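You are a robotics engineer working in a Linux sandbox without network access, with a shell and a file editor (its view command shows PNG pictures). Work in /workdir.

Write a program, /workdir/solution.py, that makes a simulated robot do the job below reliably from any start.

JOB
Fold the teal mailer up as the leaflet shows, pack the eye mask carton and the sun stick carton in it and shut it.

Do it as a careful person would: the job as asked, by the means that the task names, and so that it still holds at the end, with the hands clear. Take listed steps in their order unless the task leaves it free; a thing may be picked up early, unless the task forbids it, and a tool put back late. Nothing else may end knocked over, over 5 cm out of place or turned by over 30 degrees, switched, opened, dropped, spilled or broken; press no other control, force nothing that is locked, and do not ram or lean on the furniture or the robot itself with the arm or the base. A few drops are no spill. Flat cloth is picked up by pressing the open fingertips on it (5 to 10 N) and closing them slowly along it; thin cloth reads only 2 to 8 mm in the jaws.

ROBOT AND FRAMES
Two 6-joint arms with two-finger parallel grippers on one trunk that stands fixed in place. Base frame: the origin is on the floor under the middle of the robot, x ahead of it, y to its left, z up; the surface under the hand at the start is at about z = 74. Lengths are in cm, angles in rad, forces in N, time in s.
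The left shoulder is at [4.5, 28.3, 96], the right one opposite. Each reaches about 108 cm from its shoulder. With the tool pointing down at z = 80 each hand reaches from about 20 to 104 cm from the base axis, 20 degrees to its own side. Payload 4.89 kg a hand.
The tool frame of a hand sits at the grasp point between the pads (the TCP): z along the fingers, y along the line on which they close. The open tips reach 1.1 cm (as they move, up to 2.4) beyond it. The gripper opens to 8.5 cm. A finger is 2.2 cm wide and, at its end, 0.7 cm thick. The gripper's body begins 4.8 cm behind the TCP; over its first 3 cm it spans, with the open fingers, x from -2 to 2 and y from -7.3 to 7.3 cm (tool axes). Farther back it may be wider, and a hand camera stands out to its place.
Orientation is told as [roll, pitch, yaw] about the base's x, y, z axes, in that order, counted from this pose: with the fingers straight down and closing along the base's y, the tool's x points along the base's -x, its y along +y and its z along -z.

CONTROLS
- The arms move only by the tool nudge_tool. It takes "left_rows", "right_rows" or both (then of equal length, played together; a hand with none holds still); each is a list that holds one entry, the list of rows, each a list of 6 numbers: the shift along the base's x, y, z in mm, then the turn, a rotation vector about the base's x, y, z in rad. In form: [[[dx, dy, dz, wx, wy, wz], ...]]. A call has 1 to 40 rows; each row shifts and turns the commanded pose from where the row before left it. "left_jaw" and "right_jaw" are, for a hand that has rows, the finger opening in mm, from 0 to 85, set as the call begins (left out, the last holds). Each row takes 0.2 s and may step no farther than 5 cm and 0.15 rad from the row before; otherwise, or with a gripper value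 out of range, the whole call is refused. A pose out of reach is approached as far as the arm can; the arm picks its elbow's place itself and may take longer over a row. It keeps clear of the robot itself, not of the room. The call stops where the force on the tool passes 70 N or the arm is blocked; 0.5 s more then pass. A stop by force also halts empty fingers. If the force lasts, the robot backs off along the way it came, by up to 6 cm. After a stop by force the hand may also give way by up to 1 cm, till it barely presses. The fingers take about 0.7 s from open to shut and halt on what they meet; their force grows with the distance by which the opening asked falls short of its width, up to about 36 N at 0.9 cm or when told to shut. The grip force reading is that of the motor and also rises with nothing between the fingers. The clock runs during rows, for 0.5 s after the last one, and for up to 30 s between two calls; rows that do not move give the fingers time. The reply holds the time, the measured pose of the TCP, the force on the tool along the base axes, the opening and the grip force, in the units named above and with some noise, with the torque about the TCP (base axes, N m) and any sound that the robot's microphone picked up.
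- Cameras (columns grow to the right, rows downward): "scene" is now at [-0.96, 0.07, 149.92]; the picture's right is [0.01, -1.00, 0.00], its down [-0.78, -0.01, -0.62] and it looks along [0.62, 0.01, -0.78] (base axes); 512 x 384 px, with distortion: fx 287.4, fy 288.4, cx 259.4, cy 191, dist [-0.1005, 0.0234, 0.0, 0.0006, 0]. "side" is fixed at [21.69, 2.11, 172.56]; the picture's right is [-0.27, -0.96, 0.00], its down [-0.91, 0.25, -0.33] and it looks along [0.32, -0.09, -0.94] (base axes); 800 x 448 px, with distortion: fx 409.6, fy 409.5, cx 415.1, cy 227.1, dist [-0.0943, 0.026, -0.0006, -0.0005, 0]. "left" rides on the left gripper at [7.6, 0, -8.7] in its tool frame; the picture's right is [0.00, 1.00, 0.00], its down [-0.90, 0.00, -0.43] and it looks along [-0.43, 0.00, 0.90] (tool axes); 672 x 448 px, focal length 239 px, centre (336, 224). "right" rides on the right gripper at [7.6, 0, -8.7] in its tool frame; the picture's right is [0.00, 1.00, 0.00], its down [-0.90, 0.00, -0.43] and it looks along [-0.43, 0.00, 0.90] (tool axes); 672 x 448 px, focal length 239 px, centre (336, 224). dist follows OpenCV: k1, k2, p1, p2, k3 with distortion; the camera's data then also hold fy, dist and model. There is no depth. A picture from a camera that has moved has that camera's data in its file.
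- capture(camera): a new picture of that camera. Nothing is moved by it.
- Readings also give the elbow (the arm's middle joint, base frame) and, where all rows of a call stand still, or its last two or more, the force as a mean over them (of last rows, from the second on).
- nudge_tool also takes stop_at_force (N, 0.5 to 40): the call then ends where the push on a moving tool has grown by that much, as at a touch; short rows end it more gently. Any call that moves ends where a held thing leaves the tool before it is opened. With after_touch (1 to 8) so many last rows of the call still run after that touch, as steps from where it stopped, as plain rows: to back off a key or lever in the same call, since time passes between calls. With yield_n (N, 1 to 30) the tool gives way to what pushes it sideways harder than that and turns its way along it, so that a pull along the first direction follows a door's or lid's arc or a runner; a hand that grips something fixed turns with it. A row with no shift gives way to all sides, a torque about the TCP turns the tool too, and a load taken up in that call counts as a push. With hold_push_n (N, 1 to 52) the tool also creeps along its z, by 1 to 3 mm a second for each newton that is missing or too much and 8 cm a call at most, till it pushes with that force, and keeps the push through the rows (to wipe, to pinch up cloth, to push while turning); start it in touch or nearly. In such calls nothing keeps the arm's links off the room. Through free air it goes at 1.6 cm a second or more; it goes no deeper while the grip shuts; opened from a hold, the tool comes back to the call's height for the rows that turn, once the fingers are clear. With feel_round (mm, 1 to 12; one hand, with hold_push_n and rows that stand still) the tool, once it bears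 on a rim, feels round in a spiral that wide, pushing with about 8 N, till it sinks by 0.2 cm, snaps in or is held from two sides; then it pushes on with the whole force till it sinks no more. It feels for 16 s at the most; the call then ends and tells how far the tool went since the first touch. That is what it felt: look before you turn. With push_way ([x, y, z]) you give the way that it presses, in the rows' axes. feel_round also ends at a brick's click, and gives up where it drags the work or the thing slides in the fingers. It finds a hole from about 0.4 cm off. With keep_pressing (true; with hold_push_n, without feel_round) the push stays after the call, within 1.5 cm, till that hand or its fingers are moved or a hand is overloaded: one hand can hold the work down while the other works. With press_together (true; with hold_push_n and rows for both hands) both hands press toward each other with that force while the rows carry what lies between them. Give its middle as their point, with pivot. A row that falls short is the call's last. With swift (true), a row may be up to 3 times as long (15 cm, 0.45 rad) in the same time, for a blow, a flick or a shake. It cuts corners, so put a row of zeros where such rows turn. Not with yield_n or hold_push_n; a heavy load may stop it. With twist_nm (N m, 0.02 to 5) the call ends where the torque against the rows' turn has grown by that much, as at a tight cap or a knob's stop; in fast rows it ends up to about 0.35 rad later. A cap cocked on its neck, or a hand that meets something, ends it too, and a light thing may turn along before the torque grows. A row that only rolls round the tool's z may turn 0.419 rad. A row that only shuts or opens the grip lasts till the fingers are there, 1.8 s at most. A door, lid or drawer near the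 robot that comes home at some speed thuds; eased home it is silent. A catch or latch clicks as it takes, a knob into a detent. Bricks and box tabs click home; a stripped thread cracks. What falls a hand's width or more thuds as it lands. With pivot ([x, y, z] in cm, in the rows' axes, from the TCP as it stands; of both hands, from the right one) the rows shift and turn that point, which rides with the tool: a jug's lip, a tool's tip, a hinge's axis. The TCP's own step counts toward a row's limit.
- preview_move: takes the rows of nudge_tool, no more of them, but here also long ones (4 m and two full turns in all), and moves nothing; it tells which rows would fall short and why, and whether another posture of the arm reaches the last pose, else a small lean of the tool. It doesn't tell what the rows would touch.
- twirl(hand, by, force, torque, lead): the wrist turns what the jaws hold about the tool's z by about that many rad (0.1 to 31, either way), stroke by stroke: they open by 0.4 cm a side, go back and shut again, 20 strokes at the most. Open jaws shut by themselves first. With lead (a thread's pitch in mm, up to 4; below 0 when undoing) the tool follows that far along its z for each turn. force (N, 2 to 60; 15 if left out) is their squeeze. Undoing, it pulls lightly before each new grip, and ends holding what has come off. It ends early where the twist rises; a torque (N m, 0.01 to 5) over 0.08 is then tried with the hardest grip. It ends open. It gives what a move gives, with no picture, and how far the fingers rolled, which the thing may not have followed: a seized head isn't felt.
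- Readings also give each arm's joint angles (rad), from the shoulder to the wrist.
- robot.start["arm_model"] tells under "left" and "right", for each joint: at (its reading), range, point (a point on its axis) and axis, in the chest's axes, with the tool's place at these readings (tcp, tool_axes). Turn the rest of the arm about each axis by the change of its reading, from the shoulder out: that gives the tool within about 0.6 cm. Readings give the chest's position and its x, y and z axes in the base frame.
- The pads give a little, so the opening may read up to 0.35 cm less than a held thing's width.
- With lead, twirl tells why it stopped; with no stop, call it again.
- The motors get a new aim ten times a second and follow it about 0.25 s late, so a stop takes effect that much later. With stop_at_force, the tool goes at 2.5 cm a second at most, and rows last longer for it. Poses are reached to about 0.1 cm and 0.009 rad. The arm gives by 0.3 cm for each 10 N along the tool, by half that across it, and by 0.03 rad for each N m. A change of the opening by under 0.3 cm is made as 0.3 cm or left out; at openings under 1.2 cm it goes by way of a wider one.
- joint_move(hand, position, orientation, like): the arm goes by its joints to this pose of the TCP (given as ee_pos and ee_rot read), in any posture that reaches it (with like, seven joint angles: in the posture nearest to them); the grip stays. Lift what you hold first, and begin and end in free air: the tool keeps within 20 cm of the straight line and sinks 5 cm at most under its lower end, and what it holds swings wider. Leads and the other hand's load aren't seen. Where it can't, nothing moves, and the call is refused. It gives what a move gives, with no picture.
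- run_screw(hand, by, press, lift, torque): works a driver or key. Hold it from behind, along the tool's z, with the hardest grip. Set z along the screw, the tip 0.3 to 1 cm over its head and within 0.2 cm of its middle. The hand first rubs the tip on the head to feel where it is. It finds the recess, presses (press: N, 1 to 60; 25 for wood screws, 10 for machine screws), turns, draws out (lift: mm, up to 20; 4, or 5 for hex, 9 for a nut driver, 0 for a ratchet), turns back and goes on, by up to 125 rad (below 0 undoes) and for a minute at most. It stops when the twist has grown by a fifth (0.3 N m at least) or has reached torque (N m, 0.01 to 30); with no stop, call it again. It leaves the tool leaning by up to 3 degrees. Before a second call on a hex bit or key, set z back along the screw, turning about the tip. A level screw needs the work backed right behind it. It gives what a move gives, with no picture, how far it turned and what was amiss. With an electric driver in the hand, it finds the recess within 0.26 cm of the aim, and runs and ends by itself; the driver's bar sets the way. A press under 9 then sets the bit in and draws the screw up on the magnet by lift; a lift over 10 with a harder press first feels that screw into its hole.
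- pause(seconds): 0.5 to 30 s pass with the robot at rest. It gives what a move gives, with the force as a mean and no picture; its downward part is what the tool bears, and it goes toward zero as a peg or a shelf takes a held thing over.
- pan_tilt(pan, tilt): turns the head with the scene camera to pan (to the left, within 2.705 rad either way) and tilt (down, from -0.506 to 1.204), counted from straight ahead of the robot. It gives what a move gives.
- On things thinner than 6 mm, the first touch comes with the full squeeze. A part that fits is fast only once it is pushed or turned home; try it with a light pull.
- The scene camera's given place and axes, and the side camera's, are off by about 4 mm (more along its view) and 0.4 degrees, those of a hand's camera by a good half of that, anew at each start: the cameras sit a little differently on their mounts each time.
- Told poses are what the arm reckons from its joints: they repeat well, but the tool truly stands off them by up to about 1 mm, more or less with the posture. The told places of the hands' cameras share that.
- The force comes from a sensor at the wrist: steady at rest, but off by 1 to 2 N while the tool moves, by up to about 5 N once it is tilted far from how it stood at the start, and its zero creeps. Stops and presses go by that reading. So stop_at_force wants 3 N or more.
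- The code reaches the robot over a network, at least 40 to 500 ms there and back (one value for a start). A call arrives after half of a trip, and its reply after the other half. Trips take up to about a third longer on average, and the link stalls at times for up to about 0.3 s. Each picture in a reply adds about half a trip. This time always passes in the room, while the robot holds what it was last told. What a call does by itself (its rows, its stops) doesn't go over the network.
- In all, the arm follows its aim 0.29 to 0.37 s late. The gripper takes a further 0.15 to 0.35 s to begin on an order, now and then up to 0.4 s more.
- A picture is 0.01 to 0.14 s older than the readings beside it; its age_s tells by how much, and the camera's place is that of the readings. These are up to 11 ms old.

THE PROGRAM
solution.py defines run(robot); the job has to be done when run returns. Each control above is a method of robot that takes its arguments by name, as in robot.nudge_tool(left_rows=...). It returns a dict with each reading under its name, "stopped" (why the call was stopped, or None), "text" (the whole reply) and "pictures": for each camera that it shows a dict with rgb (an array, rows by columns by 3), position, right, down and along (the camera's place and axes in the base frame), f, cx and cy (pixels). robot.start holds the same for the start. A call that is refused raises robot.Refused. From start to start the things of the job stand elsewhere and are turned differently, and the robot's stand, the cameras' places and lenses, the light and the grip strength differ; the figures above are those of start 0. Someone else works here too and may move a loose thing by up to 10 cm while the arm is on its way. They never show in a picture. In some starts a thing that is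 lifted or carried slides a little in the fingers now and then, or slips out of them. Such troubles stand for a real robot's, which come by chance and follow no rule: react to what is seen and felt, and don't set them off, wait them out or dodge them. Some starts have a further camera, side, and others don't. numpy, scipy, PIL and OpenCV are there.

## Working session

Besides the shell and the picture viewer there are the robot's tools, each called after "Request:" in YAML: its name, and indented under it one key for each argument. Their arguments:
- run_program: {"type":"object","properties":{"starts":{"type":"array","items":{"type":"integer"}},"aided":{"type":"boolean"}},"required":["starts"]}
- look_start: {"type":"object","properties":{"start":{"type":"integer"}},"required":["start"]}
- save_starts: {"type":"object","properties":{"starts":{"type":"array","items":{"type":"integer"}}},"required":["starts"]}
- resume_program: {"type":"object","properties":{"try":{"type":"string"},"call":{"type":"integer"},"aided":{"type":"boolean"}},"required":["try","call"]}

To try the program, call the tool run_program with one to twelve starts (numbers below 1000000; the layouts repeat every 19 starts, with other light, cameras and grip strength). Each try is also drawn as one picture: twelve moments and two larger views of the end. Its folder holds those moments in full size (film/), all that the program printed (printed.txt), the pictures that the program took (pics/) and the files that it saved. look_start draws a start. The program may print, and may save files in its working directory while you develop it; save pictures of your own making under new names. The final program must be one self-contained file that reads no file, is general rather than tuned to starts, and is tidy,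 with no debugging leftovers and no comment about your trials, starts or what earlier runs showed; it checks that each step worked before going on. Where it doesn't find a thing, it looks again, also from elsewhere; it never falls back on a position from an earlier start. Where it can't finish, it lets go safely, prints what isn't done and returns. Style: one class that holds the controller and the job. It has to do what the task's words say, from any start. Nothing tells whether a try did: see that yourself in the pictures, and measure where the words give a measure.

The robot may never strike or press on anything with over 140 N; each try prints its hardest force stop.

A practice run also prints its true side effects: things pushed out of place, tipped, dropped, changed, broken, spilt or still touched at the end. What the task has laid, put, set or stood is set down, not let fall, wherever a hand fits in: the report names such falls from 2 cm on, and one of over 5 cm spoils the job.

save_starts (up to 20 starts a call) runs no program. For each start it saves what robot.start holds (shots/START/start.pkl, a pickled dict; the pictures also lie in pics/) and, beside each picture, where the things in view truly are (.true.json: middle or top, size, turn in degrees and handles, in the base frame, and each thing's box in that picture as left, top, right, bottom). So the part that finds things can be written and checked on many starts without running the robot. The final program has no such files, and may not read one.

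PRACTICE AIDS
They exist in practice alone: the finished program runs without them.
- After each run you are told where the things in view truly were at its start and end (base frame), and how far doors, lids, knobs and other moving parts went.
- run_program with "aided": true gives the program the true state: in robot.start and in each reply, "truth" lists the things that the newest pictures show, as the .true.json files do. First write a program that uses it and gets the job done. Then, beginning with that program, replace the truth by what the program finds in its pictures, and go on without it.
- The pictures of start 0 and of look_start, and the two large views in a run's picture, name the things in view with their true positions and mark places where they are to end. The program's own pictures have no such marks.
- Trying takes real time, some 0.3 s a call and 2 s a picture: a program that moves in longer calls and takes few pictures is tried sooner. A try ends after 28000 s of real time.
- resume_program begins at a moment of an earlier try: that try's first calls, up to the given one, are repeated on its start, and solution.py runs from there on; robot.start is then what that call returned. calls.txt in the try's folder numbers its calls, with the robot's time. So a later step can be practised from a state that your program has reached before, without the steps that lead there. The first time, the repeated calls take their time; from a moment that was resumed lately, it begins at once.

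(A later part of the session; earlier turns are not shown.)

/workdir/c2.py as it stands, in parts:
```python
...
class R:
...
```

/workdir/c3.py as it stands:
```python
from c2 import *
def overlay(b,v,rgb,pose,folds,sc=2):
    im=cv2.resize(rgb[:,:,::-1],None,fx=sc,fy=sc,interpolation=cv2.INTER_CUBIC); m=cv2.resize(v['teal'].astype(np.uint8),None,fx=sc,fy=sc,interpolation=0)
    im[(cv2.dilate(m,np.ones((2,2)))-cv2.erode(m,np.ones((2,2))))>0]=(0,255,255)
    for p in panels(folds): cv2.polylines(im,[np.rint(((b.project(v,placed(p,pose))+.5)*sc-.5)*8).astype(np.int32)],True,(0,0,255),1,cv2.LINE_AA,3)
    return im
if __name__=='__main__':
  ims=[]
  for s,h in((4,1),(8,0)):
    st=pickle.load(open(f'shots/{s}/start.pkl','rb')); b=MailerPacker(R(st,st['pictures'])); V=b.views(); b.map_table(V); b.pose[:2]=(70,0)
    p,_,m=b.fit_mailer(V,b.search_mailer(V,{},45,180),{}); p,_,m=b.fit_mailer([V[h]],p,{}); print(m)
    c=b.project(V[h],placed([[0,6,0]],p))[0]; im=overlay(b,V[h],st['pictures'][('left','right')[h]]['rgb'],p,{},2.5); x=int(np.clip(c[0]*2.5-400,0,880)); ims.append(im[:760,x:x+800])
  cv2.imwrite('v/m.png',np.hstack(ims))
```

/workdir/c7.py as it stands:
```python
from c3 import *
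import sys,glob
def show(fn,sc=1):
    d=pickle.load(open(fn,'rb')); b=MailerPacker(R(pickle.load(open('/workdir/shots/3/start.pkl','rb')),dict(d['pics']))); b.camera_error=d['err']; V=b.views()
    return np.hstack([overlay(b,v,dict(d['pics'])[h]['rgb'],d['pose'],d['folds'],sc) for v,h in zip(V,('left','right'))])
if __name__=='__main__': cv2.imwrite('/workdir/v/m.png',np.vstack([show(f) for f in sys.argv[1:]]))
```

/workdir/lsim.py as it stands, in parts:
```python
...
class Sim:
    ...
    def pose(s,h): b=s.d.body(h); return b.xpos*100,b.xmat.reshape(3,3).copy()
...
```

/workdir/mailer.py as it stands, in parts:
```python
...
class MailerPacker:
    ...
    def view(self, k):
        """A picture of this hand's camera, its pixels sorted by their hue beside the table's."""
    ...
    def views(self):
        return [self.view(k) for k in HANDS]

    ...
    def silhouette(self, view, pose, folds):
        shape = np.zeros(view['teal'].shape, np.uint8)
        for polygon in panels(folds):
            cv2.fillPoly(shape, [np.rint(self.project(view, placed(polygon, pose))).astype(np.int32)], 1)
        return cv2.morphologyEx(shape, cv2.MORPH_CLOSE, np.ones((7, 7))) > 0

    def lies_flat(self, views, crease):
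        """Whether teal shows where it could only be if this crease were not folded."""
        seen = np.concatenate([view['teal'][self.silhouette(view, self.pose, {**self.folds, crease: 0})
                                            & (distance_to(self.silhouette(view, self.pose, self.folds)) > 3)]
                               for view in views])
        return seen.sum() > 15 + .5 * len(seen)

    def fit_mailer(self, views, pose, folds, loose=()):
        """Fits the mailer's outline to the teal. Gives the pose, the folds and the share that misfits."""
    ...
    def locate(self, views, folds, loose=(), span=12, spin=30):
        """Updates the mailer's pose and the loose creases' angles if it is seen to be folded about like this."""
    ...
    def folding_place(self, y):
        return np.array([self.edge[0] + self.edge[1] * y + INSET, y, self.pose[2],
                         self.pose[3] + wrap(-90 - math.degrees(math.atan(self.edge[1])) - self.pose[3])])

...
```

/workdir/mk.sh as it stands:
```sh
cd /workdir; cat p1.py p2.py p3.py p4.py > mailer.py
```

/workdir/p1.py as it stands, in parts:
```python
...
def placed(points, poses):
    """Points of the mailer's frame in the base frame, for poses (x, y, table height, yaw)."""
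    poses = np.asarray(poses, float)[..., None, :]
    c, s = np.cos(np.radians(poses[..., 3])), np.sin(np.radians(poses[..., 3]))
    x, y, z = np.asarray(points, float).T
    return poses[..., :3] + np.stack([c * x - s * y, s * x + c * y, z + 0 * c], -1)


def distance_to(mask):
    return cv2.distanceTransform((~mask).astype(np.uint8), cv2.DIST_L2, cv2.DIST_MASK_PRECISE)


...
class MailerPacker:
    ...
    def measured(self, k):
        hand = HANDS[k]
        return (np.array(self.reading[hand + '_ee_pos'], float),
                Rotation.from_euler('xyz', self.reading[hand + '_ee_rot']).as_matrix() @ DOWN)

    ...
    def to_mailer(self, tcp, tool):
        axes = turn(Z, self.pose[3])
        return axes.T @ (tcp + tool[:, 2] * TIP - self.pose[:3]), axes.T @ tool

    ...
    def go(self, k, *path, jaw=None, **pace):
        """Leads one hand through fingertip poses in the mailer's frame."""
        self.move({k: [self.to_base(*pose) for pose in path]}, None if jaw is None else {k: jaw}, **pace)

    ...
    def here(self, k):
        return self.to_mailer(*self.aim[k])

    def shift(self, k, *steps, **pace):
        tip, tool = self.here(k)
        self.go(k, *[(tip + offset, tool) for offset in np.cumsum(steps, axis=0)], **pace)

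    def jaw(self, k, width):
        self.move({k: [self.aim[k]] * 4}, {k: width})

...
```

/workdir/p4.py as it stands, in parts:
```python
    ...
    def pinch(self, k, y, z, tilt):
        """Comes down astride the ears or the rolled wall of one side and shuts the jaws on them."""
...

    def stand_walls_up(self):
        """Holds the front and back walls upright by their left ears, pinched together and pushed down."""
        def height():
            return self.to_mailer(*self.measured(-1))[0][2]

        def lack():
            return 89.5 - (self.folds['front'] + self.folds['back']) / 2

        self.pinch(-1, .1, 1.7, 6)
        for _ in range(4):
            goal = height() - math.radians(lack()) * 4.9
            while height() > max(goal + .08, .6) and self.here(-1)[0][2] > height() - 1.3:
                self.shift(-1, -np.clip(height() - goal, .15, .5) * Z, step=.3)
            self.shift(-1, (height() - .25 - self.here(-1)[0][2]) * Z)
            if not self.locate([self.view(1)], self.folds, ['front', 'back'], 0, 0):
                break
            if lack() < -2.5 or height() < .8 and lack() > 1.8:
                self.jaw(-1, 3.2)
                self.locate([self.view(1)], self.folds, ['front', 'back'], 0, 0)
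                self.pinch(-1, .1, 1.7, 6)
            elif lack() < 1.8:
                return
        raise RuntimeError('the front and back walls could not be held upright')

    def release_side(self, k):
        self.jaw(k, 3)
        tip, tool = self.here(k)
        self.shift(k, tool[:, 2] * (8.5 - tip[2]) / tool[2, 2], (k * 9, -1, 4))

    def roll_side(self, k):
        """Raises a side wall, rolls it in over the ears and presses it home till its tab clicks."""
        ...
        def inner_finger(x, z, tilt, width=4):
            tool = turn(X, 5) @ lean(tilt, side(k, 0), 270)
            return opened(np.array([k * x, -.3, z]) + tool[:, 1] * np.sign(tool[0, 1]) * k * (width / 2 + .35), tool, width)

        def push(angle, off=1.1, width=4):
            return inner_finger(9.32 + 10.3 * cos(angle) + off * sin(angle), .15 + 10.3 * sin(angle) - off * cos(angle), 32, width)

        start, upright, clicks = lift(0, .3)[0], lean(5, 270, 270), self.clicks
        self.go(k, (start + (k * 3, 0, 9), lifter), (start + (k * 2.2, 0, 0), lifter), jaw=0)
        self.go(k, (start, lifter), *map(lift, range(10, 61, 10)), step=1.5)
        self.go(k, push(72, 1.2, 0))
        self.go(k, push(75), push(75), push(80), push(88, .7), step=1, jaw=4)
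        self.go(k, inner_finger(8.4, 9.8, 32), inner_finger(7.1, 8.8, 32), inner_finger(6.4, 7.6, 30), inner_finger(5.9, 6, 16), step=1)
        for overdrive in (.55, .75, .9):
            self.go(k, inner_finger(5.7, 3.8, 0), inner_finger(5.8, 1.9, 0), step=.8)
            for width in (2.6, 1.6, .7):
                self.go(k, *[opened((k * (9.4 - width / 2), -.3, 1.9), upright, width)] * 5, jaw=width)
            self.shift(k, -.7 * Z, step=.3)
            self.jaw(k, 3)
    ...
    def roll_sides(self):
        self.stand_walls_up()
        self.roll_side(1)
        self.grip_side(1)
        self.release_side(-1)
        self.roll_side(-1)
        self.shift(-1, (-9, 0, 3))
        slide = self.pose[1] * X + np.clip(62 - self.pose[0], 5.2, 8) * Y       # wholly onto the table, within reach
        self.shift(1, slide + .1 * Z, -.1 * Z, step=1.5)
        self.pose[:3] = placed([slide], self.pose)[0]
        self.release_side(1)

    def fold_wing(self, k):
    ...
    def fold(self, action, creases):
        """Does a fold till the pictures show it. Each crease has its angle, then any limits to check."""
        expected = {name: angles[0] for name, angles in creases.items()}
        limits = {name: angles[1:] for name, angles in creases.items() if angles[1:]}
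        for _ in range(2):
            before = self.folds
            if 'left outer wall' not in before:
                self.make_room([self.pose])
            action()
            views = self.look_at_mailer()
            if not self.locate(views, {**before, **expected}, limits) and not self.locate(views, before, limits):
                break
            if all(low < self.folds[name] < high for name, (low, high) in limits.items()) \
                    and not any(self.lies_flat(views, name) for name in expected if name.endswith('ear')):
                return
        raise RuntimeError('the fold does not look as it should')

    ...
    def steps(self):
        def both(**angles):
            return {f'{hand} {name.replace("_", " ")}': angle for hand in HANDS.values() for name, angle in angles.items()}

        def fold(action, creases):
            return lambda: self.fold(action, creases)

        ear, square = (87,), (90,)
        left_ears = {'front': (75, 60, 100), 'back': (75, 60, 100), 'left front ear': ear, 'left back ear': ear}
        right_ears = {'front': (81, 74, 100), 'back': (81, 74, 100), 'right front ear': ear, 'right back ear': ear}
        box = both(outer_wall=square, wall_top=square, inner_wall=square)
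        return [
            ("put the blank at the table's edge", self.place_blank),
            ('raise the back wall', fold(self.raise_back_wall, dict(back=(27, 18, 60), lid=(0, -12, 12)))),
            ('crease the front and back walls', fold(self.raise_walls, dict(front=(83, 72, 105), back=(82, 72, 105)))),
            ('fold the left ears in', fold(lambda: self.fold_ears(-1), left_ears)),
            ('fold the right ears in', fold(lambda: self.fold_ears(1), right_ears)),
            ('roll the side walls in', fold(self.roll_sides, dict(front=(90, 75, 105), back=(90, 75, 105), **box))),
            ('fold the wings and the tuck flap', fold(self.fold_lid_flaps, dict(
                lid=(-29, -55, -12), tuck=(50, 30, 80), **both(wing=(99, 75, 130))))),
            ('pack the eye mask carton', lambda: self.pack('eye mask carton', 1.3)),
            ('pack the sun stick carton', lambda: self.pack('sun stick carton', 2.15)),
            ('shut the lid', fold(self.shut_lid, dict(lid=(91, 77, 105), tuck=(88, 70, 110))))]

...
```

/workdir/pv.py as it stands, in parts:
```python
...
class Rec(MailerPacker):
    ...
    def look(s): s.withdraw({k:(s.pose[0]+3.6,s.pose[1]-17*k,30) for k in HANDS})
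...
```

```bash
cd /workdir && for s in 19 20 21 22 24 27 28 31 32 35; do echo "== $s"; awk '/== 4/{f=1;next} /== 5/{f=0} f' runs/038_start$s/log.txt | cut -c1-110; grep -E " L8(0[0-9]|1[0-9]) " runs/038_start$s/trace.txt | cut -c1-120; done
```

```text
== 19
[130 t265] locate 1 mis 0.00 (39.9 -0.5 74.00 -87.1) err 0.10 -0.16 -0.1 B=89/87 F=89/88
   call 131 STOP stopped in row 17 (right hand): the force on the tool passed its limit at 91 N (the readings 
127 t263 L810 l(-8.9 0.2 1.7)F(-1 -2 11)w0.3 | box 0.3 0.0 2 t0 
128 t264 L810 l(-8.8 0.2 1.1)F(1 -2 10)w0.3 | box 0.3 0.0 2 t0 F=88 B=87
129 t265 L811 l(-8.8 0.2 1.1)F(0 -1 6)w0.3 | box 0.3 0.0 2 t0 
== 20
[98 t213] locate 1 mis 0.03 (50.1 -2.0 73.93 -88.3) err 0.08 -0.04 -0.3 B=91/88 F=94/90
[100 t215] locate 1 mis 0.00 (50.1 -2.1 73.93 -88.3) err 0.08 -0.13 -0.3 B=83/80 F=84/81
[109 t226] locate 1 mis 0.03 (50.1 -2.3 73.93 -88.1) err 0.01 -0.00 -0.1 B=91/89 F=94/90
[111 t229] locate 1 mis 0.00 (50.1 -2.4 73.93 -88.2) err 0.08 -0.06 -0.2 B=83/80 F=84/81
[121 t240] locate 1 mis 0.01 (50.1 -2.5 73.93 -88.3) err 0.07 -0.12 -0.3 B=88/86 F=90/87
   call 122 STOP stopped in row 17 (right hand): the force on the tool passed its limit at 70 N (the readings 
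94 t210 L810 l(-8.9 0.1 1.8)F(-0 -1 10)w0.3 | box 0.2 -0.0 0 t0 
95 t211 L810 l(-8.9 0.1 1.7)F(-0 -4 24)w0.3 | box 0.2 -0.0 0 t0 
96 t212 L810 l(-8.8 0.1 1.0)F(1 -3 18)w0.3 | box 0.2 -0.0 0 t0 F=90 B=88
97 t213 L811 l(-8.9 0.1 1.0)F(1 1 4)w0.3 | box 0.1 -0.1 0 t0 
99 t215 L815 l(-9.0 0.1 0.9)F(-0 1 2)w3.2 | box -0.0 -0.1 0 t0 F=81 B=80 LFe=86 LBe=84
105 t223 L810 l(-8.9 0.0 1.8)F(-0 -2 11)w0.3 | box 0.2 0.0 0 t0 
106 t224 L810 l(-8.8 0.1 1.7)F(0 -4 23)w0.3 | box 0.2 0.0 0 t0 
107 t225 L810 l(-8.8 0.1 1.0)F(1 -3 18)w0.3 | box 0.2 0.0 0 t0 F=90 B=89
108 t226 L811 l(-8.9 0.1 1.0)F(3 -0 6)w0.3 | box 0.2 0.0 0 t0 
110 t229 L815 l(-9.0 0.1 1.0)F(1 0 0)w3.2 | box -0.0 -0.1 0 t0 F=81 B=80 LFe=86 LBe=84
116 t236 L810 l(-8.9 0.1 1.7)F(0 1 10)w0.3 | box 0.1 0.0 0 t0 
117 t237 L810 l(-8.9 0.1 1.7)F(1 -5 22)w0.3 | box 0.1 0.0 0 t0 LFe=90 LBe=90
118 t238 L810 l(-8.8 0.1 1.5)F(1 -2 24)w0.3 | box 0.1 0.0 0 t0 F=84 B=83
119 t239 L810 l(-8.8 0.1 1.3)F(-0 -2 23)w0.3 | box 0.1 0.0 0 t0 F=86 B=85
120 t240 L811 l(-8.9 0.1 1.2)F(2 1 3)w0.3 | box 0.0 -0.1 0 t0 
== 21
[97 t222] locate 1 mis 0.01 (45.0 -2.0 73.97 -88.7) err 0.11 -0.11 0.3 B=90/90 F=95/91
[99 t225] locate 1 mis 0.00 (45.0 -2.0 73.97 -88.8) err 0.12 -0.11 0.2 B=81/81 F=85/82
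[108 t237] locate 1 mis 0.03 (45.0 -2.3 73.97 -88.6) err 0.09 -0.06 0.4 B=88/88 F=94/90
   call 118 heard: click
   call 140 heard: click
[152 t327] locate 1 mis 0.01 (53.0 0.3 73.97 -88.5) err 0.16 0.05 0.5 B=89/89 F=92/90
93 t218 L810 l(-8.9 0.1 1.7)F(-0 -2 11)w0.3 | box 0.2 0.0 0 t0 
94 t220 L810 l(-8.8 0.1 1.7)F(0 -4 22)w0.3 | box 0.2 0.0 0 t0 LFe=90 LBe=90
95 t221 L810 l(-8.9 0.1 0.9)F(1 -1 15)w0.3 | box 0.2 0.0 0 t0 F=91 B=90
96 t222 L811 l(-8.9 0.1 0.9)F(2 1 4)w0.3 | box 0.1 -0.1 0 t0 
98 t225 L815 l(-9.2 0.1 0.9)F(0 0 1)w3.2 | box -0.1 -0.1 -0 t0 F=82 B=81 LFe=86 LBe=85
104 t233 L810 l(-8.9 0.1 1.7)F(-1 -2 10)w0.3 | box 0.2 -0.0 1 t0 
105 t234 L810 l(-8.8 0.1 1.6)F(-1 -4 21)w0.3 | box 0.2 -0.0 1 t0 LBe=90
106 t236 L810 l(-8.8 0.1 1.1)F(-0 -3 16)w0.3 | box 0.2 -0.0 1 t0 F=90 B=88 LFe=89
107 t237 L811 l(-8.9 0.1 1.0)F(1 2 3)w0.3 | box 0.2 -0.1 1 t0 
== 22
[97 t212] locate 1 mis 0.01 (39.9 -0.4 73.99 -87.7) err -0.02 -0.05 0.3 B=91/91 F=95/91
[99 t214] locate 1 mis 0.00 (39.9 -0.4 73.99 -87.9) err 0.00 -0.08 0.1 B=81/81 F=84/81
[108 t225] locate 1 mis 0.01 (40.0 -0.6 73.99 -87.6) err -0.02 -0.09 -0.6 B=89/89 F=93/89
   call 109 STOP stopped in row 17 (right hand): the force on the tool passed its limit at 82 N (the readings 
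93 t208 L810 l(-8.9 0.2 1.7)F(-1 -1 10)w0.3 | box 0.2 0.1 0 t0 
94 t210 L810 l(-8.9 0.2 1.6)F(-0 -4 23)w0.3 | box 0.2 0.1 0 t0 
95 t211 L810 l(-8.9 0.2 0.9)F(0 -2 16)w0.3 | box 0.2 0.1 0 t0 F=91 B=91
96 t212 L811 l(-8.9 0.2 0.9)F(2 1 5)w0.3 | box 0.2 0.1 0 t0 
98 t214 L815 l(-9.1 0.2 0.9)F(0 1 1)w3.2 | box -0.1 0.0 -0 t0 F=81 B=81 LFe=85 LBe=85
104 t222 L810 l(-9.0 0.1 1.7)F(-1 -2 11)w0.3 | box 0.1 0.1 1 t0 
105 t223 L810 l(-8.9 0.1 1.7)F(-1 -4 23)w0.3 | box 0.1 0.1 1 t0 
106 t224 L810 l(-8.9 0.2 1.0)F(0 -3 17)w0.3 | box 0.1 0.1 1 t0 F=89 B=89
107 t225 L811 l(-8.9 0.2 1.0)F(2 -1 6)w0.3 | box 0.1 0.1 1 t0 
== 24
[107 t234] locate 1 mis 0.00 (54.2 -0.4 73.95 -89.1) err 0.01 -0.29 -0.1 B=90/89 F=93/91
   call 117 heard: click
   call 139 heard: click
[151 t319] locate 1 mis 0.00 (62.2 0.0 73.95 -88.8) err 0.19 -0.18 0.2 B=91/89 F=92/90
103 t231 L810 l(-9.0 0.0 1.7)F(-2 -3 9)w0.3 | box 0.1 0.0 -0 t0 
104 t232 L810 l(-8.9 0.0 1.6)F(-2 -5 18)w0.3 | box 0.1 0.0 -0 t0 
105 t233 L810 l(-8.9 0.1 0.9)F(-1 -3 11)w0.3 | box 0.1 0.0 -0 t0 F=91 B=89
106 t234 L811 l(-9.0 0.1 0.9)F(0 -1 2)w0.3 | box 0.0 0.0 -0 t0 
== 27
[130 t293] locate 1 mis 0.00 (44.7 -0.2 74.00 -88.4) err 0.00 -0.03 0.6 B=87/86 F=89/88
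   call 140 heard: click
   call 162 heard: click
[174 t386] locate 1 mis 0.00 (52.9 0.2 74.00 -88.0) err 0.14 -0.05 0.0 B=90/89 F=92/89
127 t291 L810 l(-8.9 0.2 1.7)F(-0 -1 9)w0.3 | box 0.2 -0.0 -1 t0 
128 t292 L810 l(-8.9 0.2 1.2)F(-1 -1 8)w0.3 | box 0.2 -0.0 -1 t0 F=87 B=86
129 t293 L811 l(-8.9 0.2 1.2)F(0 -1 5)w0.3 | box 0.2 -0.0 -1 t0 
== 28
[97 t225] locate 1 mis 0.01 (59.4 -2.4 73.98 -88.9) err 0.05 -0.10 0.1 B=87/87 F=92/88
   call 107 heard: click
   call 133 heard: click
[141 t314] locate 1 mis 0.01 (64.6 0.1 73.98 -88.7) err 0.10 -0.02 0.3 B=89/89 F=92/89
93 t221 L810 l(-9.0 -0.0 1.7)F(-1 -3 9)w0.3 | box 0.2 -0.0 -0 t0 
94 t222 L810 l(-8.9 0.0 1.7)F(-0 -5 20)w0.3 | box 0.2 -0.0 -0 t0 
95 t224 L810 l(-8.9 0.0 1.1)F(0 -4 18)w0.3 | box 0.2 -0.0 -0 t0 F=88 B=87
96 t225 L811 l(-9.0 0.1 1.1)F(2 -1 4)w0.3 | box 0.1 -0.0 -0 t0 
== 31
[109 t243] locate 1 mis 0.01 (54.6 -0.2 73.96 -89.1) err 0.06 -0.00 -0.1 B=89/89 F=93/90
   call 123 heard: click
   call 141 heard: click
[153 t333] locate 1 mis 0.00 (62.2 0.1 73.96 -89.1) err 0.20 0.01 -0.1 B=90/89 F=91/90
105 t240 L810 l(-9.0 0.2 1.7)F(0 -3 10)w0.3 | box 0.2 -0.0 0 t0 
106 t241 L810 l(-8.9 0.2 1.7)F(0 -5 20)w0.3 | box 0.2 -0.0 0 t0 
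107 t242 L810 l(-8.9 0.2 1.0)F(1 -3 14)w0.3 | box 0.2 -0.0 0 t0 F=90 B=89
108 t243 L811 l(-9.0 0.1 1.0)F(1 1 4)w0.3 | box 0.1 -0.0 0 t0 
== 32
[107 t218] locate 1 mis 0.02 (39.7 -2.6 74.03 -88.6) err 0.04 -0.13 0.4 B=89/89 F=95/91
[109 t220] locate 1 mis 0.00 (39.7 -2.6 74.03 -88.5) err 0.03 -0.15 0.5 B=81/81 F=85/82
[118 t230] locate 1 mis 0.02 (39.7 -2.9 74.03 -88.8) err 0.06 -0.22 0.2 B=89/89 F=94/91
   call 128 heard: click
   call 150 heard: click
[162 t313] locate 1 mis 0.00 (47.8 0.0 74.03 -88.4) err 0.41 0.02 0.6 B=90/89 F=92/91
103 t215 L810 l(-9.0 0.0 1.7)F(0 -3 10)w0.3 | box 0.2 -0.1 -1 t0 
104 t216 L810 l(-8.9 0.1 1.6)F(-0 -5 18)w0.3 | box 0.2 -0.1 -1 t0 F=83
105 t217 L810 l(-9.0 0.1 1.0)F(1 -2 14)w0.3 | box 0.2 -0.1 -1 t0 F=91 B=89
106 t218 L811 l(-9.0 0.0 0.9)F(-0 -1 3)w0.3 | box 0.1 -0.1 -1 t0 
108 t220 L815 l(-9.2 0.0 0.8)F(0 0 1)w3.2 | box -0.1 -0.0 -0 t0 F=82 B=81 LFe=86 LBe=82
114 t227 L810 l(-8.9 0.0 1.8)F(-1 -3 11)w0.3 | box 0.2 -0.0 -0 t0 
115 t228 L810 l(-8.9 0.0 1.6)F(-1 -5 20)w0.3 | box 0.2 -0.0 -0 t0 
116 t229 L810 l(-8.9 0.0 1.0)F(0 -0 15)w0.3 | box 0.2 -0.0 -0 t0 F=91 B=89
117 t230 L811 l(-9.0 -0.0 1.0)F(-0 1 3)w0.3 | box 0.1 -0.1 -0 t0 
== 35
[116 t247] locate 1 mis 0.00 (54.8 -1.3 74.02 -88.2) err 0.05 -0.27 -0.2 B=88/86 F=91/88
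   call 126 heard: click
   call 148 heard: click
[160 t332] locate 1 mis 0.00 (62.2 0.1 74.02 -88.4) err 0.07 -0.16 -0.4 B=90/89 F=92/89
112 t244 L810 l(-8.9 0.1 1.7)F(-1 -2 9)w0.3 | box 0.2 -0.0 1 t0 
113 t245 L810 l(-9.0 0.1 1.4)F(0 -3 10)w0.3 | box 0.2 -0.0 1 t0 F=86 B=84
114 t246 L810 l(-8.9 0.2 1.2)F(1 -0 9)w0.3 | box 0.2 -0.0 1 t0 F=87 B=86
115 t247 L811 l(-9.0 0.1 1.2)F(1 2 1)w0.3 | box 0.1 -0.0 1 t0 
```

```bash
cd /workdir && for s in 21 24 27 28 31 32 35; do echo "== $s"; awk '/== 5/{f=1;next} f' runs/038_start$s/log.txt | cut -c1-150; ls runs/038_start$s/look*.pkl | tail -1; done; python c7.py runs/038_start21/look13.pkl
```

```text
== 21
[187 t426] locate 1 mis 0.00 (53.0 0.2 73.97 -88.3) err 0.15 0.04 0.7 lid=-29/-28 tuck=135/48 Lw=102/97 Rw=99/96
[222 t526] locate 1 mis 0.00 (53.2 0.2 73.97 -88.0) err 0.14 -0.02 -0.0 lid=-29/-28 tuck=40/36 Lw=104/100 Rw=103/100
[222 t526] == 6 fold the wings and the tuck flap Fmax 28 25
[227 t534] picked eye mask carton -1 [ 54.4   27.27 144.95] w 5.16
[234 t550] locate 1 mis 0.00 (53.6 0.1 73.97 -87.4) err 0.23 0.04 0.6 lid=-29/-28
[234 t550] packed eye mask carton True [53.4  0.2 75.2]
[234 t550] == 7 pack the eye mask carton Fmax 1 1
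[239 t559] picked sun stick carton 1 [ 63.35 -26.5   27.79] w 2.96
[246 t575] locate 1 mis 0.00 (53.6 0.1 73.97 -87.4) err 0.16 0.03 0.6 lid=-29/-28
[246 t575] packed sun stick carton True [53.3 -0.1 77. ]
[246 t575] == 8 pack the sun stick carton Fmax 1 1
[262 t617] locate 1 mis 0.00 (53.5 0.1 73.97 -87.6) err 0.01 -0.03 0.4 lid=80/92 tuck=94/88
[262 t617] == 9 shut the lid Fmax 14 7
The mailer is folded, packed and shut.
runs/038_start21/look17.pkl
== 24
[186 t416] locate 1 mis 0.05 (62.1 -0.2 73.95 -88.4) err 0.12 -0.10 0.6 lid=-32/-28 tuck=54/49 Lw=98/96 Rw=102/99
[186 t416] == 6 fold the wings and the tuck flap Fmax 6 5
[191 t425] picked eye mask carton -1 [ 64.67  45.04 180.  ] w 5.11
[198 t442] locate 1 mis 0.05 (62.2 -0.2 73.95 -88.0) err 0.08 -0.13 -0.0 lid=-33/-28
[198 t442] packed eye mask carton True [61.7 -0.1 75.2]
[198 t442] == 7 pack the eye mask carton Fmax 2 1
[203 t450] picked sun stick carton 1 [ 64.11 -30.02 179.65] w 2.95
[210 t467] locate 1 mis 0.06 (62.2 -0.2 73.95 -87.6) err 0.07 -0.15 0.4 lid=-33/-28
[210 t467] packed sun stick carton True [61.8 -0.8 77. ]
[210 t467] == 8 pack the sun stick carton Fmax 1 1
[226 t508] locate 1 mis 0.00 (63.4 -0.3 73.95 -87.4) err 0.14 -0.04 -0.4 lid=54/53 tuck=37/42
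[242 t553] locate 1 mis 0.00 (64.9 -0.5 73.95 -87.0) err 0.10 -0.04 -0.0 lid=54/53 tuck=39/42
[242 t553] == 9 shut the lid Fmax 15 15
Stopped: the fold does not look as it should. Not done: shut the lid
runs/038_start24/look15.pkl
== 27
[209 t489] locate 1 mis 0.05 (52.9 0.0 74.00 -87.6) err 0.12 0.02 0.4 lid=-31/-28 tuck=52/49 Lw=97/99 Rw=101/98
[209 t489] == 6 fold the wings and the tuck flap Fmax 6 5
[214 t499] picked eye mask carton -1 [52.97 31.25  0.27] w 5.15
[221 t516] locate 1 mis 0.03 (53.2 -0.0 74.00 -87.2) err 0.20 -0.00 -0.2 lid=-31/-28
[221 t516] packed eye mask carton True [52.7  0.2 75.2]
[221 t516] == 7 pack the eye mask carton Fmax 1 2
[228 t529] picked sun stick carton 1 [ 75.11 -36.1  108.71] w 2.95
[235 t546] locate 1 mis 0.06 (53.2 -0.1 74.00 -87.2) err 0.15 -0.06 -0.2 lid=-31/-28
[235 t546] packed sun stick carton True [52.8 -0.7 77. ]
[235 t546] == 8 pack the sun stick carton Fmax 1 2
[251 t590] locate 0 mis 0.35 (53.2 -0.1 74.00 -87.2) err -1.05 0.04 -0.2 lid=-31/53 tuck=52/42
[251 t590] locate 1 mis 0.10 (54.3 -0.2 74.00 -87.4) err 0.12 -0.05 -0.4 lid=71/53 tuck=-21/42
[267 t638] locate 0 mis 0.37 (54.3 -0.2 74.00 -87.4) err -1.08 0.35 -0.4 lid=71/53 tuck=-21/42
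[267 t638] locate 1 mis 0.00 (55.5 -0.4 74.00 -87.6) err 0.15 0.06 -0.6 lid=55/53 tuck=33/42
[267 t638] == 9 shut the lid Fmax 15 16
Stopped: the fold does not look as it should. Not done: shut the lid
runs/038_start27/look21.pkl
== 28
[176 t414] locate 1 mis 0.04 (64.7 0.1 73.98 -88.5) err 0.11 -0.09 0.5 lid=-27/-28 tuck=49/48 Lw=103/96 Rw=104/99
[176 t414] == 6 fold the wings and the tuck flap Fmax 5 4
[181 t426] picked eye mask carton -1 [73.   41.89 43.21] w 5.12
[188 t443] locate 1 mis 0.04 (64.9 0.1 73.98 -88.1) err 0.14 -0.04 -0.1 lid=-27/-28
[188 t443] packed eye mask carton True [64.4  0.4 75.2]
[188 t443] == 7 pack the eye mask carton Fmax 1 1
[193 t453] picked sun stick carton 1 [ 81.93 -34.18  25.98] w 2.97
[200 t470] locate 1 mis 0.05 (64.9 0.1 73.98 -88.2) err 0.12 0.01 -0.2 lid=-27/-28
[200 t470] packed sun stick carton True [64.8 -0.4 77. ]
[200 t470] == 8 pack the sun stick carton Fmax 1 1
[216 t512] locate 1 mis 0.00 (64.8 0.1 73.98 -87.9) err -0.00 -0.03 0.1 lid=87/92 tuck=89/88
[216 t512] == 9 shut the lid Fmax 14 5
The mailer is folded, packed and shut.
runs/038_start28/look14.pkl
== 31
[188 t432] locate 1 mis 0.04 (62.3 -0.0 73.96 -88.9) err 0.16 -0.01 0.1 lid=-29/-28 tuck=52/48 Lw=101/97 Rw=100/97
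[188 t432] == 6 fold the wings and the tuck flap Fmax 5 5
[193 t441] picked eye mask carton -1 [ 63.31  34.04 137.44] w 5.11
[200 t457] locate 1 mis 0.03 (62.5 -0.1 73.96 -87.9) err 0.11 -0.01 0.1 lid=-30/-28
[200 t457] packed eye mask carton True [62.2  0.3 75.2]
[200 t457] == 7 pack the eye mask carton Fmax 1 1
[205 t468] picked sun stick carton 1 [ 81.15 -37.2  132.51] w 2.96
[212 t486] locate 1 mis 0.05 (62.5 -0.1 73.96 -88.0) err 0.12 -0.02 0.0 lid=-30/-28
[212 t486] packed sun stick carton True [62.5 -0.1 77. ]
[212 t486] == 8 pack the sun stick carton Fmax 1 2
[228 t528] locate 1 mis 0.00 (63.9 -0.3 73.96 -87.8) err 0.13 0.11 0.2 lid=55/53 tuck=39/44
[244 t571] locate 0 mis 0.34 (63.9 -0.3 73.96 -87.8) err -1.37 0.31 0.2 lid=55/53 tuck=39/44
[244 t571] locate 1 mis 0.00 (65.4 -0.5 73.96 -87.8) err 0.06 0.07 0.2 lid=55/53 tuck=41/44
[244 t571] == 9 shut the lid Fmax 14 15
Stopped: the fold does not look as it should. Not done: shut the lid
runs/038_start31/look18.pkl
== 32
[197 t406] locate 1 mis 0.05 (47.6 -0.2 74.03 -88.6) err 0.32 -0.03 0.4 lid=-27/-28 tuck=48/49 Lw=100/96 Rw=107/97
[197 t406] == 6 fold the wings and the tuck flap Fmax 7 5
[202 t414] picked eye mask carton -1 [ 48.06  28.66 179.81] w 4.99
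   call 203 STOP stopped in row 3 (left hand): the held thing left the tool; the commanded pose is now the measured one
[206 t417] locate 1 mis 0.05 (47.6 -0.2 74.03 -88.7) err 0.29 0.00 0.3 lid=-27/-28
[206 t417] packed eye mask carton False [44.3 28.2 74.9]
[214 t426] picked eye mask carton -1 [ 44.9   28.48 179.79] w 5.15
[221 t442] locate 1 mis 0.06 (47.9 -0.2 74.03 -88.9) err 0.26 -0.09 0.1 lid=-27/-28
[221 t442] packed eye mask carton True [47.3  0.4 75.2]
[221 t442] == 7 pack the eye mask carton Fmax 13 3
[226 t452] picked sun stick carton 1 [ 56.51 -57.39 132.41] w 2.96
[233 t468] locate 1 mis 0.06 (47.9 -0.2 74.03 -89.2) err 0.26 -0.06 -0.2 lid=-28/-28
[233 t468] packed sun stick carton True [47.6 -0.7 77. ]
[233 t468] == 8 pack the sun stick carton Fmax 1 2
   call 240 STOP stopped in row 4 (right hand): the held thing left the tool; the commanded pose is now the measured one
[250 t508] locate 1 mis 0.00 (47.4 -0.1 74.03 -89.2) err 0.09 -0.10 -0.2 lid=79/92 tuck=97/88
[250 t508] == 9 shut the lid Fmax 19 12
The mailer is folded, packed and shut.
runs/038_start32/look17.pkl
== 35
[195 t428] locate 1 mis 0.04 (62.3 -0.2 74.02 -88.5) err 0.05 -0.19 -0.5 lid=-29/-28 tuck=49/48 Lw=102/97 Rw=101/98
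[195 t428] == 6 fold the wings and the tuck flap Fmax 4 4
[200 t435] picked eye mask carton -1 [70.81 29.49  0.03] w 5.14
[207 t452] locate 1 mis 0.06 (62.5 -0.3 74.02 -87.9) err 0.12 -0.15 0.1 lid=-30/-28
[207 t452] packed eye mask carton True [61.9  0.3 75.2]
[207 t452] == 7 pack the eye mask carton Fmax 2 1
[212 t460] picked sun stick carton 1 [ 65.09 -45.33  39.31] w 2.96
[219 t476] locate 1 mis 0.06 (62.5 -0.3 74.02 -87.8) err 0.13 -0.15 0.2 lid=-30/-28
[219 t476] packed sun stick carton True [62.2 -0.4 77. ]
[219 t476] == 8 pack the sun stick carton Fmax 1 3
[235 t515] locate 1 mis 0.00 (62.5 -0.3 74.02 -87.9) err 0.09 -0.17 0.1 lid=79/92 tuck=93/88
[235 t515] == 9 shut the lid Fmax 13 7
The mailer is folded, packed and shut.
runs/038_start35/look14.pkl
```

View /workdir/v/m.png

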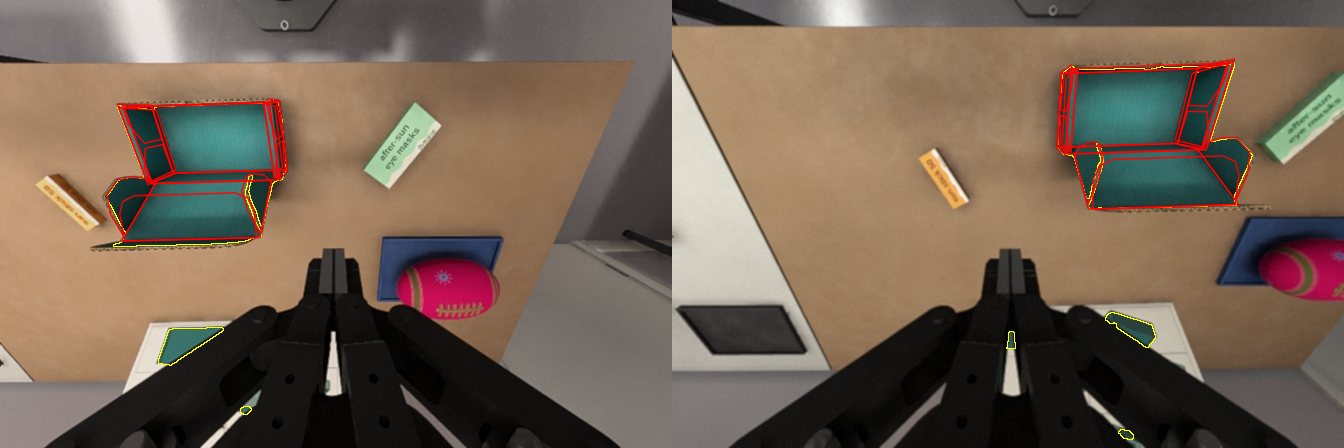

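```bash
cd /workdir && mkdir -p old/040 && cp p?.py old/040/ && python - <<'E'
import re
p=open('p4.py').read()
old=p[p.index("    def stand_walls_up(self):"):p.index("    def release_side(self, k):")]
new='''    def drag(self, k, pose):
        """Slides the box to a pose with the hand that holds it."""
        tip, tool = self.here(k)
        self.pose = pose
        self.go(k, (tip + .1 * Z, tool), (tip, tool), step=1.5)

    def offer_flap(self, k):
        """The other hand turns the box a little, so that this side's flap overhangs the table well."""
        self.drag(-k, self.folding_place(self.pose[1]) - (0, 0, 0, 2 * k))

    def stand_walls_up(self):
        """Holds the front and back walls upright by their left ears, pinched together and pushed down."""
        def height():
            return self.to_mailer(*self.measured(-1))[0][2]

        def lack():
            return 90 - (self.folds['front'] + self.folds['back']) / 2

        def take_ears():
            self.pinch(-1, .1, 1.7, 6)
            self.offer_flap(1)

        take_ears()
        for _ in range(4):
            goal = height() - math.radians(lack()) * 4.9
            while height() > max(goal + .08, .6) and self.here(-1)[0][2] > height() - 1.3:
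                self.shift(-1, -np.clip(height() - goal, .15, .25) * Z)
            self.shift(-1, (height() - .25 - self.here(-1)[0][2]) * Z)
            if not self.locate([self.view(1)], self.folds, ['front', 'back'], 0, 0):
                break
            if lack() < -3 or height() < .8 and lack() > 1.8:
                self.jaw(-1, 3.2)
                self.locate([self.view(1)], self.folds, ['front', 'back'], 0, 0)
                take_ears()
            elif lack() < 1.8:
                return
        raise RuntimeError('the front and back walls could not be held upright')

'''
p=p.replace(old,new)
p=p.replace('''        self.go(k, (start + (k * 3, 0, 9), lifter), (start + (k * 2.2, 0, 0), lifter), jaw=0)
        self.go(k, (start, lifter), *map(lift, range(10, 61, 10)), step=1.5)
''','''        self.go(k, (start + (k * 3, 0, 9), lifter), (start + (k * 2.4, 0, 3), lifter), jaw=0)
        self.go(k, (start + (k * 2.2, 0, 0), lifter), (start, lifter), *map(lift, range(10, 61, 10)), step=1.5)
''')
p=p.replace('''        self.release_side(-1)
        self.roll_side(-1)
        self.shift(-1, (-9, 0, 3))
        slide = self.pose[1] * X + np.clip(62 - self.pose[0], 5.2, 8) * Y       # wholly onto the table, within reach
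        self.shift(1, slide + .1 * Z, -.1 * Z, step=1.5)
        self.pose[:3] = placed([slide], self.pose)[0]
        self.release_side(1)
''','''        self.release_side(-1)
        self.offer_flap(-1)
        self.roll_side(-1)
        self.shift(-1, (-9, 0, 3))
        inward = np.clip(62 - self.pose[0], 5.7, 8.5)       # wholly onto the table, but within reach
        self.drag(1, self.folding_place(0) + (inward, 0, 0, 0))
        self.release_side(1)
''')
p=p.replace('''                    and not any(self.lies_flat(views, name) for name in expected if name.endswith('ear')):''','''                    and not any(self.lies_flat(views, name) for name in expected if name not in limits):''')
p=p.replace("lid=(-29, -55, -12), tuck=(50, 30, 80),","lid=(-29, -55, -12), tuck=(49,),")
p=p.replace("dict(lid=(91, 77, 105), tuck=(88, 70, 110))","dict(lid=(91, 70, 105), tuck=(88,))")
open('p4.py','w').write(p)
E
sh mk.sh; cat c3.py | head -30; cat > c15.py <<'E'
# checks of fold() on saved looks: python c15.py STEP look.pkl...
from c3 import *
import sys,glob
def load(fn):
    d=pickle.load(open(fn,'rb')); b=MailerPacker(R(pickle.load(open('/workdir/shots/3/start.pkl','rb')),dict(d['pics']))); b.camera_error=d['err']; b.wood=d['wood']; V=b.views()
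    st=pickle.load(open(os.path.dirname(fn)+'/state0.pkl','rb'))[0]; b.table=st['table']; b.pose=d['before']; return d,b,V
def flat(b,views,crease):
    seen = np.concatenate([view['teal'][b.silhouette(view, b.pose, {**b.folds, crease: 0})& (distance_to(b.silhouette(view, b.pose, b.folds)) > 3)] for view in views])
    return '%s %d/%d'%(crease,seen.sum(),len(seen))
import os
if __name__=='__main__':
  for fn in sys.argv[2:]:
    d,b,V=load(fn); A=d['truth'][1]
    if sys.argv[1]=='9': f={**d['asked'],'lid':91,'tuck':88}; L=['lid']; C=['tuck','lid']
    if sys.argv[1]=='6': f={**d['asked'],'lid':-29,'tuck':49}; L=['lid','left wing','right wing']; C=['tuck']
    if sys.argv[1]=='5': f=d['asked']; L=['front','back']; C=[h+' '+n for h in('left','right') for n in('outer wall','wall top','inner wall')]
    fit=b.fit_mailer(V,b.pose,f,L); ok=b.locate(V,f,L)
    print(fn,ok,'%.2f'%fit[2],(b.pose-d['truth'][0])[[0,1,3]].round(2),' '.join('%s=%.0f/%.0f'%(k,b.folds.get(k,0),A[k]) for k in L+['tuck'] if k in b.folds),*[flat(b,V,c) for c in C if b.folds])
E
for s in 21 24 27 28 31 32 35; do grep -c locate runs/038_start$s/log.txt; done
python c15.py 9 runs/038_start21/look17.pkl runs/038_start28/look14.pkl runs/038_start32/look17.pkl runs/038_start35/look14.pkl runs/038_start24/look14.pkl runs/038_start27/look18.pkl runs/038_start31/look16.pkl
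python c15.py 6 runs/038_start21/look13.pkl runs/038_start28/look11.pkl runs/038_start32/look13.pkl runs/038_start35/look11.pkl runs/038_start24/look11.pkl 
python c15.py 5 runs/038_start21/look12.pkl runs/038_start28/look10.pkl runs/038_start32/look12.pkl runs/038_start35/look10.pkl runs/038_start24/look10.pkl
```

```text
from c2 import *
def overlay(b,v,rgb,pose,folds,sc=2):
    im=cv2.resize(rgb[:,:,::-1],None,fx=sc,fy=sc,interpolation=cv2.INTER_CUBIC); m=cv2.resize(v['teal'].astype(np.uint8),None,fx=sc,fy=sc,interpolation=0)
    im[(cv2.dilate(m,np.ones((2,2)))-cv2.erode(m,np.ones((2,2))))>0]=(0,255,255)
    for p in panels(folds): cv2.polylines(im,[np.rint(((b.project(v,placed(p,pose))+.5)*sc-.5)*8).astype(np.int32)],True,(0,0,255),1,cv2.LINE_AA,3)
    return im
if __name__=='__main__':
  ims=[]
  for s,h in((4,1),(8,0)):
    st=pickle.load(open(f'shots/{s}/start.pkl','rb')); b=MailerPacker(R(st,st['pictures'])); V=b.views(); b.map_table(V); b.pose[:2]=(70,0)
    p,_,m=b.fit_mailer(V,b.search_mailer(V,{},45,180),{}); p,_,m=b.fit_mailer([V[h]],p,{}); print(m)
    c=b.project(V[h],placed([[0,6,0]],p))[0]; im=overlay(b,V[h],st['pictures'][('left','right')[h]]['rgb'],p,{},2.5); x=int(np.clip(c[0]*2.5-400,0,880)); ims.append(im[:760,x:x+800])
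  cv2.imwrite('v/m.png',np.hstack(ims))
17
15
21
14
18
17
14
runs/038_start21/look17.pkl True 0.00 [ 0.01 -0.03  0.44] lid=87/92 tuck=88/88 tuck 0/14181 lid 0/10819
runs/038_start28/look14.pkl True 0.00 [-0.   -0.03  0.05] lid=88/92 tuck=88/88 tuck 0/14231 lid 0/10841
runs/038_start32/look17.pkl True 0.00 [ 0.1  -0.1  -0.12] lid=88/92 tuck=88/88 tuck 0/14630 lid 0/10775
runs/038_start35/look14.pkl True 0.00 [ 0.1  -0.16  0.05] lid=84/92 tuck=88/88 tuck 0/14469 lid 0/10161
runs/038_start24/look14.pkl True 0.21 [-2.29 -0.28  0.59] lid=42/53 tuck=88/42 tuck 909/7629 lid 2606/8491
runs/038_start27/look18.pkl False 0.39 [-1.05  0.04 -0.16] 
runs/038_start31/look16.pkl True 0.17 [ -1.36  -0.04 -11.11] lid=49/53 tuck=88/44 tuck 2923/9091 lid 1339/9267
runs/038_start21/look13.pkl True 0.06 [0.16 0.02 0.78] lid=-28/-28 left wing=103/97 right wing=101/96 tuck=49/48 tuck 0/10006
runs/038_start28/look11.pkl True 0.04 [ 0.11 -0.09  0.45] lid=-27/-28 left wing=103/96 right wing=104/99 tuck=49/48 tuck 0/10363
runs/038_start32/look13.pkl True 0.05 [ 0.32 -0.02  0.43] lid=-27/-28 left wing=99/96 right wing=106/97 tuck=49/49 tuck 0/10571
runs/038_start35/look11.pkl True 0.04 [ 0.05 -0.19 -0.57] lid=-29/-28 left wing=102/97 right wing=102/98 tuck=49/48 tuck 0/9941
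runs/038_start24/look11.pkl True 0.05 [ 0.12 -0.11  0.67] lid=-31/-28 left wing=99/96 right wing=103/99 tuck=49/49 tuck 0/10162
runs/038_start21/look12.pkl True 0.01 [0.16 0.05 0.5 ] front=92/90 back=89/89 left outer wall 0/3196 left wall top 0/130 left inner wall 0/0 right outer wall 0/3372 right wall top 0/98 right inner wall 0/0
runs/038_start28/look10.pkl True 0.01 [ 0.1  -0.02  0.25] front=92/89 back=89/89 left outer wall 0/3199 left wall top 0/128 left inner wall 0/0 right outer wall 0/3494 right wall top 0/102 right inner wall 0/0
runs/038_start32/look12.pkl True 0.00 [0.41 0.02 0.6 ] front=92/91 back=90/89 left outer wall 0/3219 left wall top 0/151 left inner wall 0/0 right outer wall 0/3373 right wall top 0/135 right inner wall 0/0
runs/038_start35/look10.pkl True 0.00 [ 0.07 -0.16 -0.36] front=92/89 back=90/89 left outer wall 0/3213 left wall top 0/134 left inner wall 0/0 right outer wall 0/3396 right wall top 0/87 right inner wall 0/0
runs/038_start24/look10.pkl True 0.00 [ 0.19 -0.18  0.17] front=92/90 back=91/89 left outer wall 0/3149 left wall top 0/114 left inner wall 0/0 right outer wall 0/3445 right wall top 0/49 right inner wall 0/0
```

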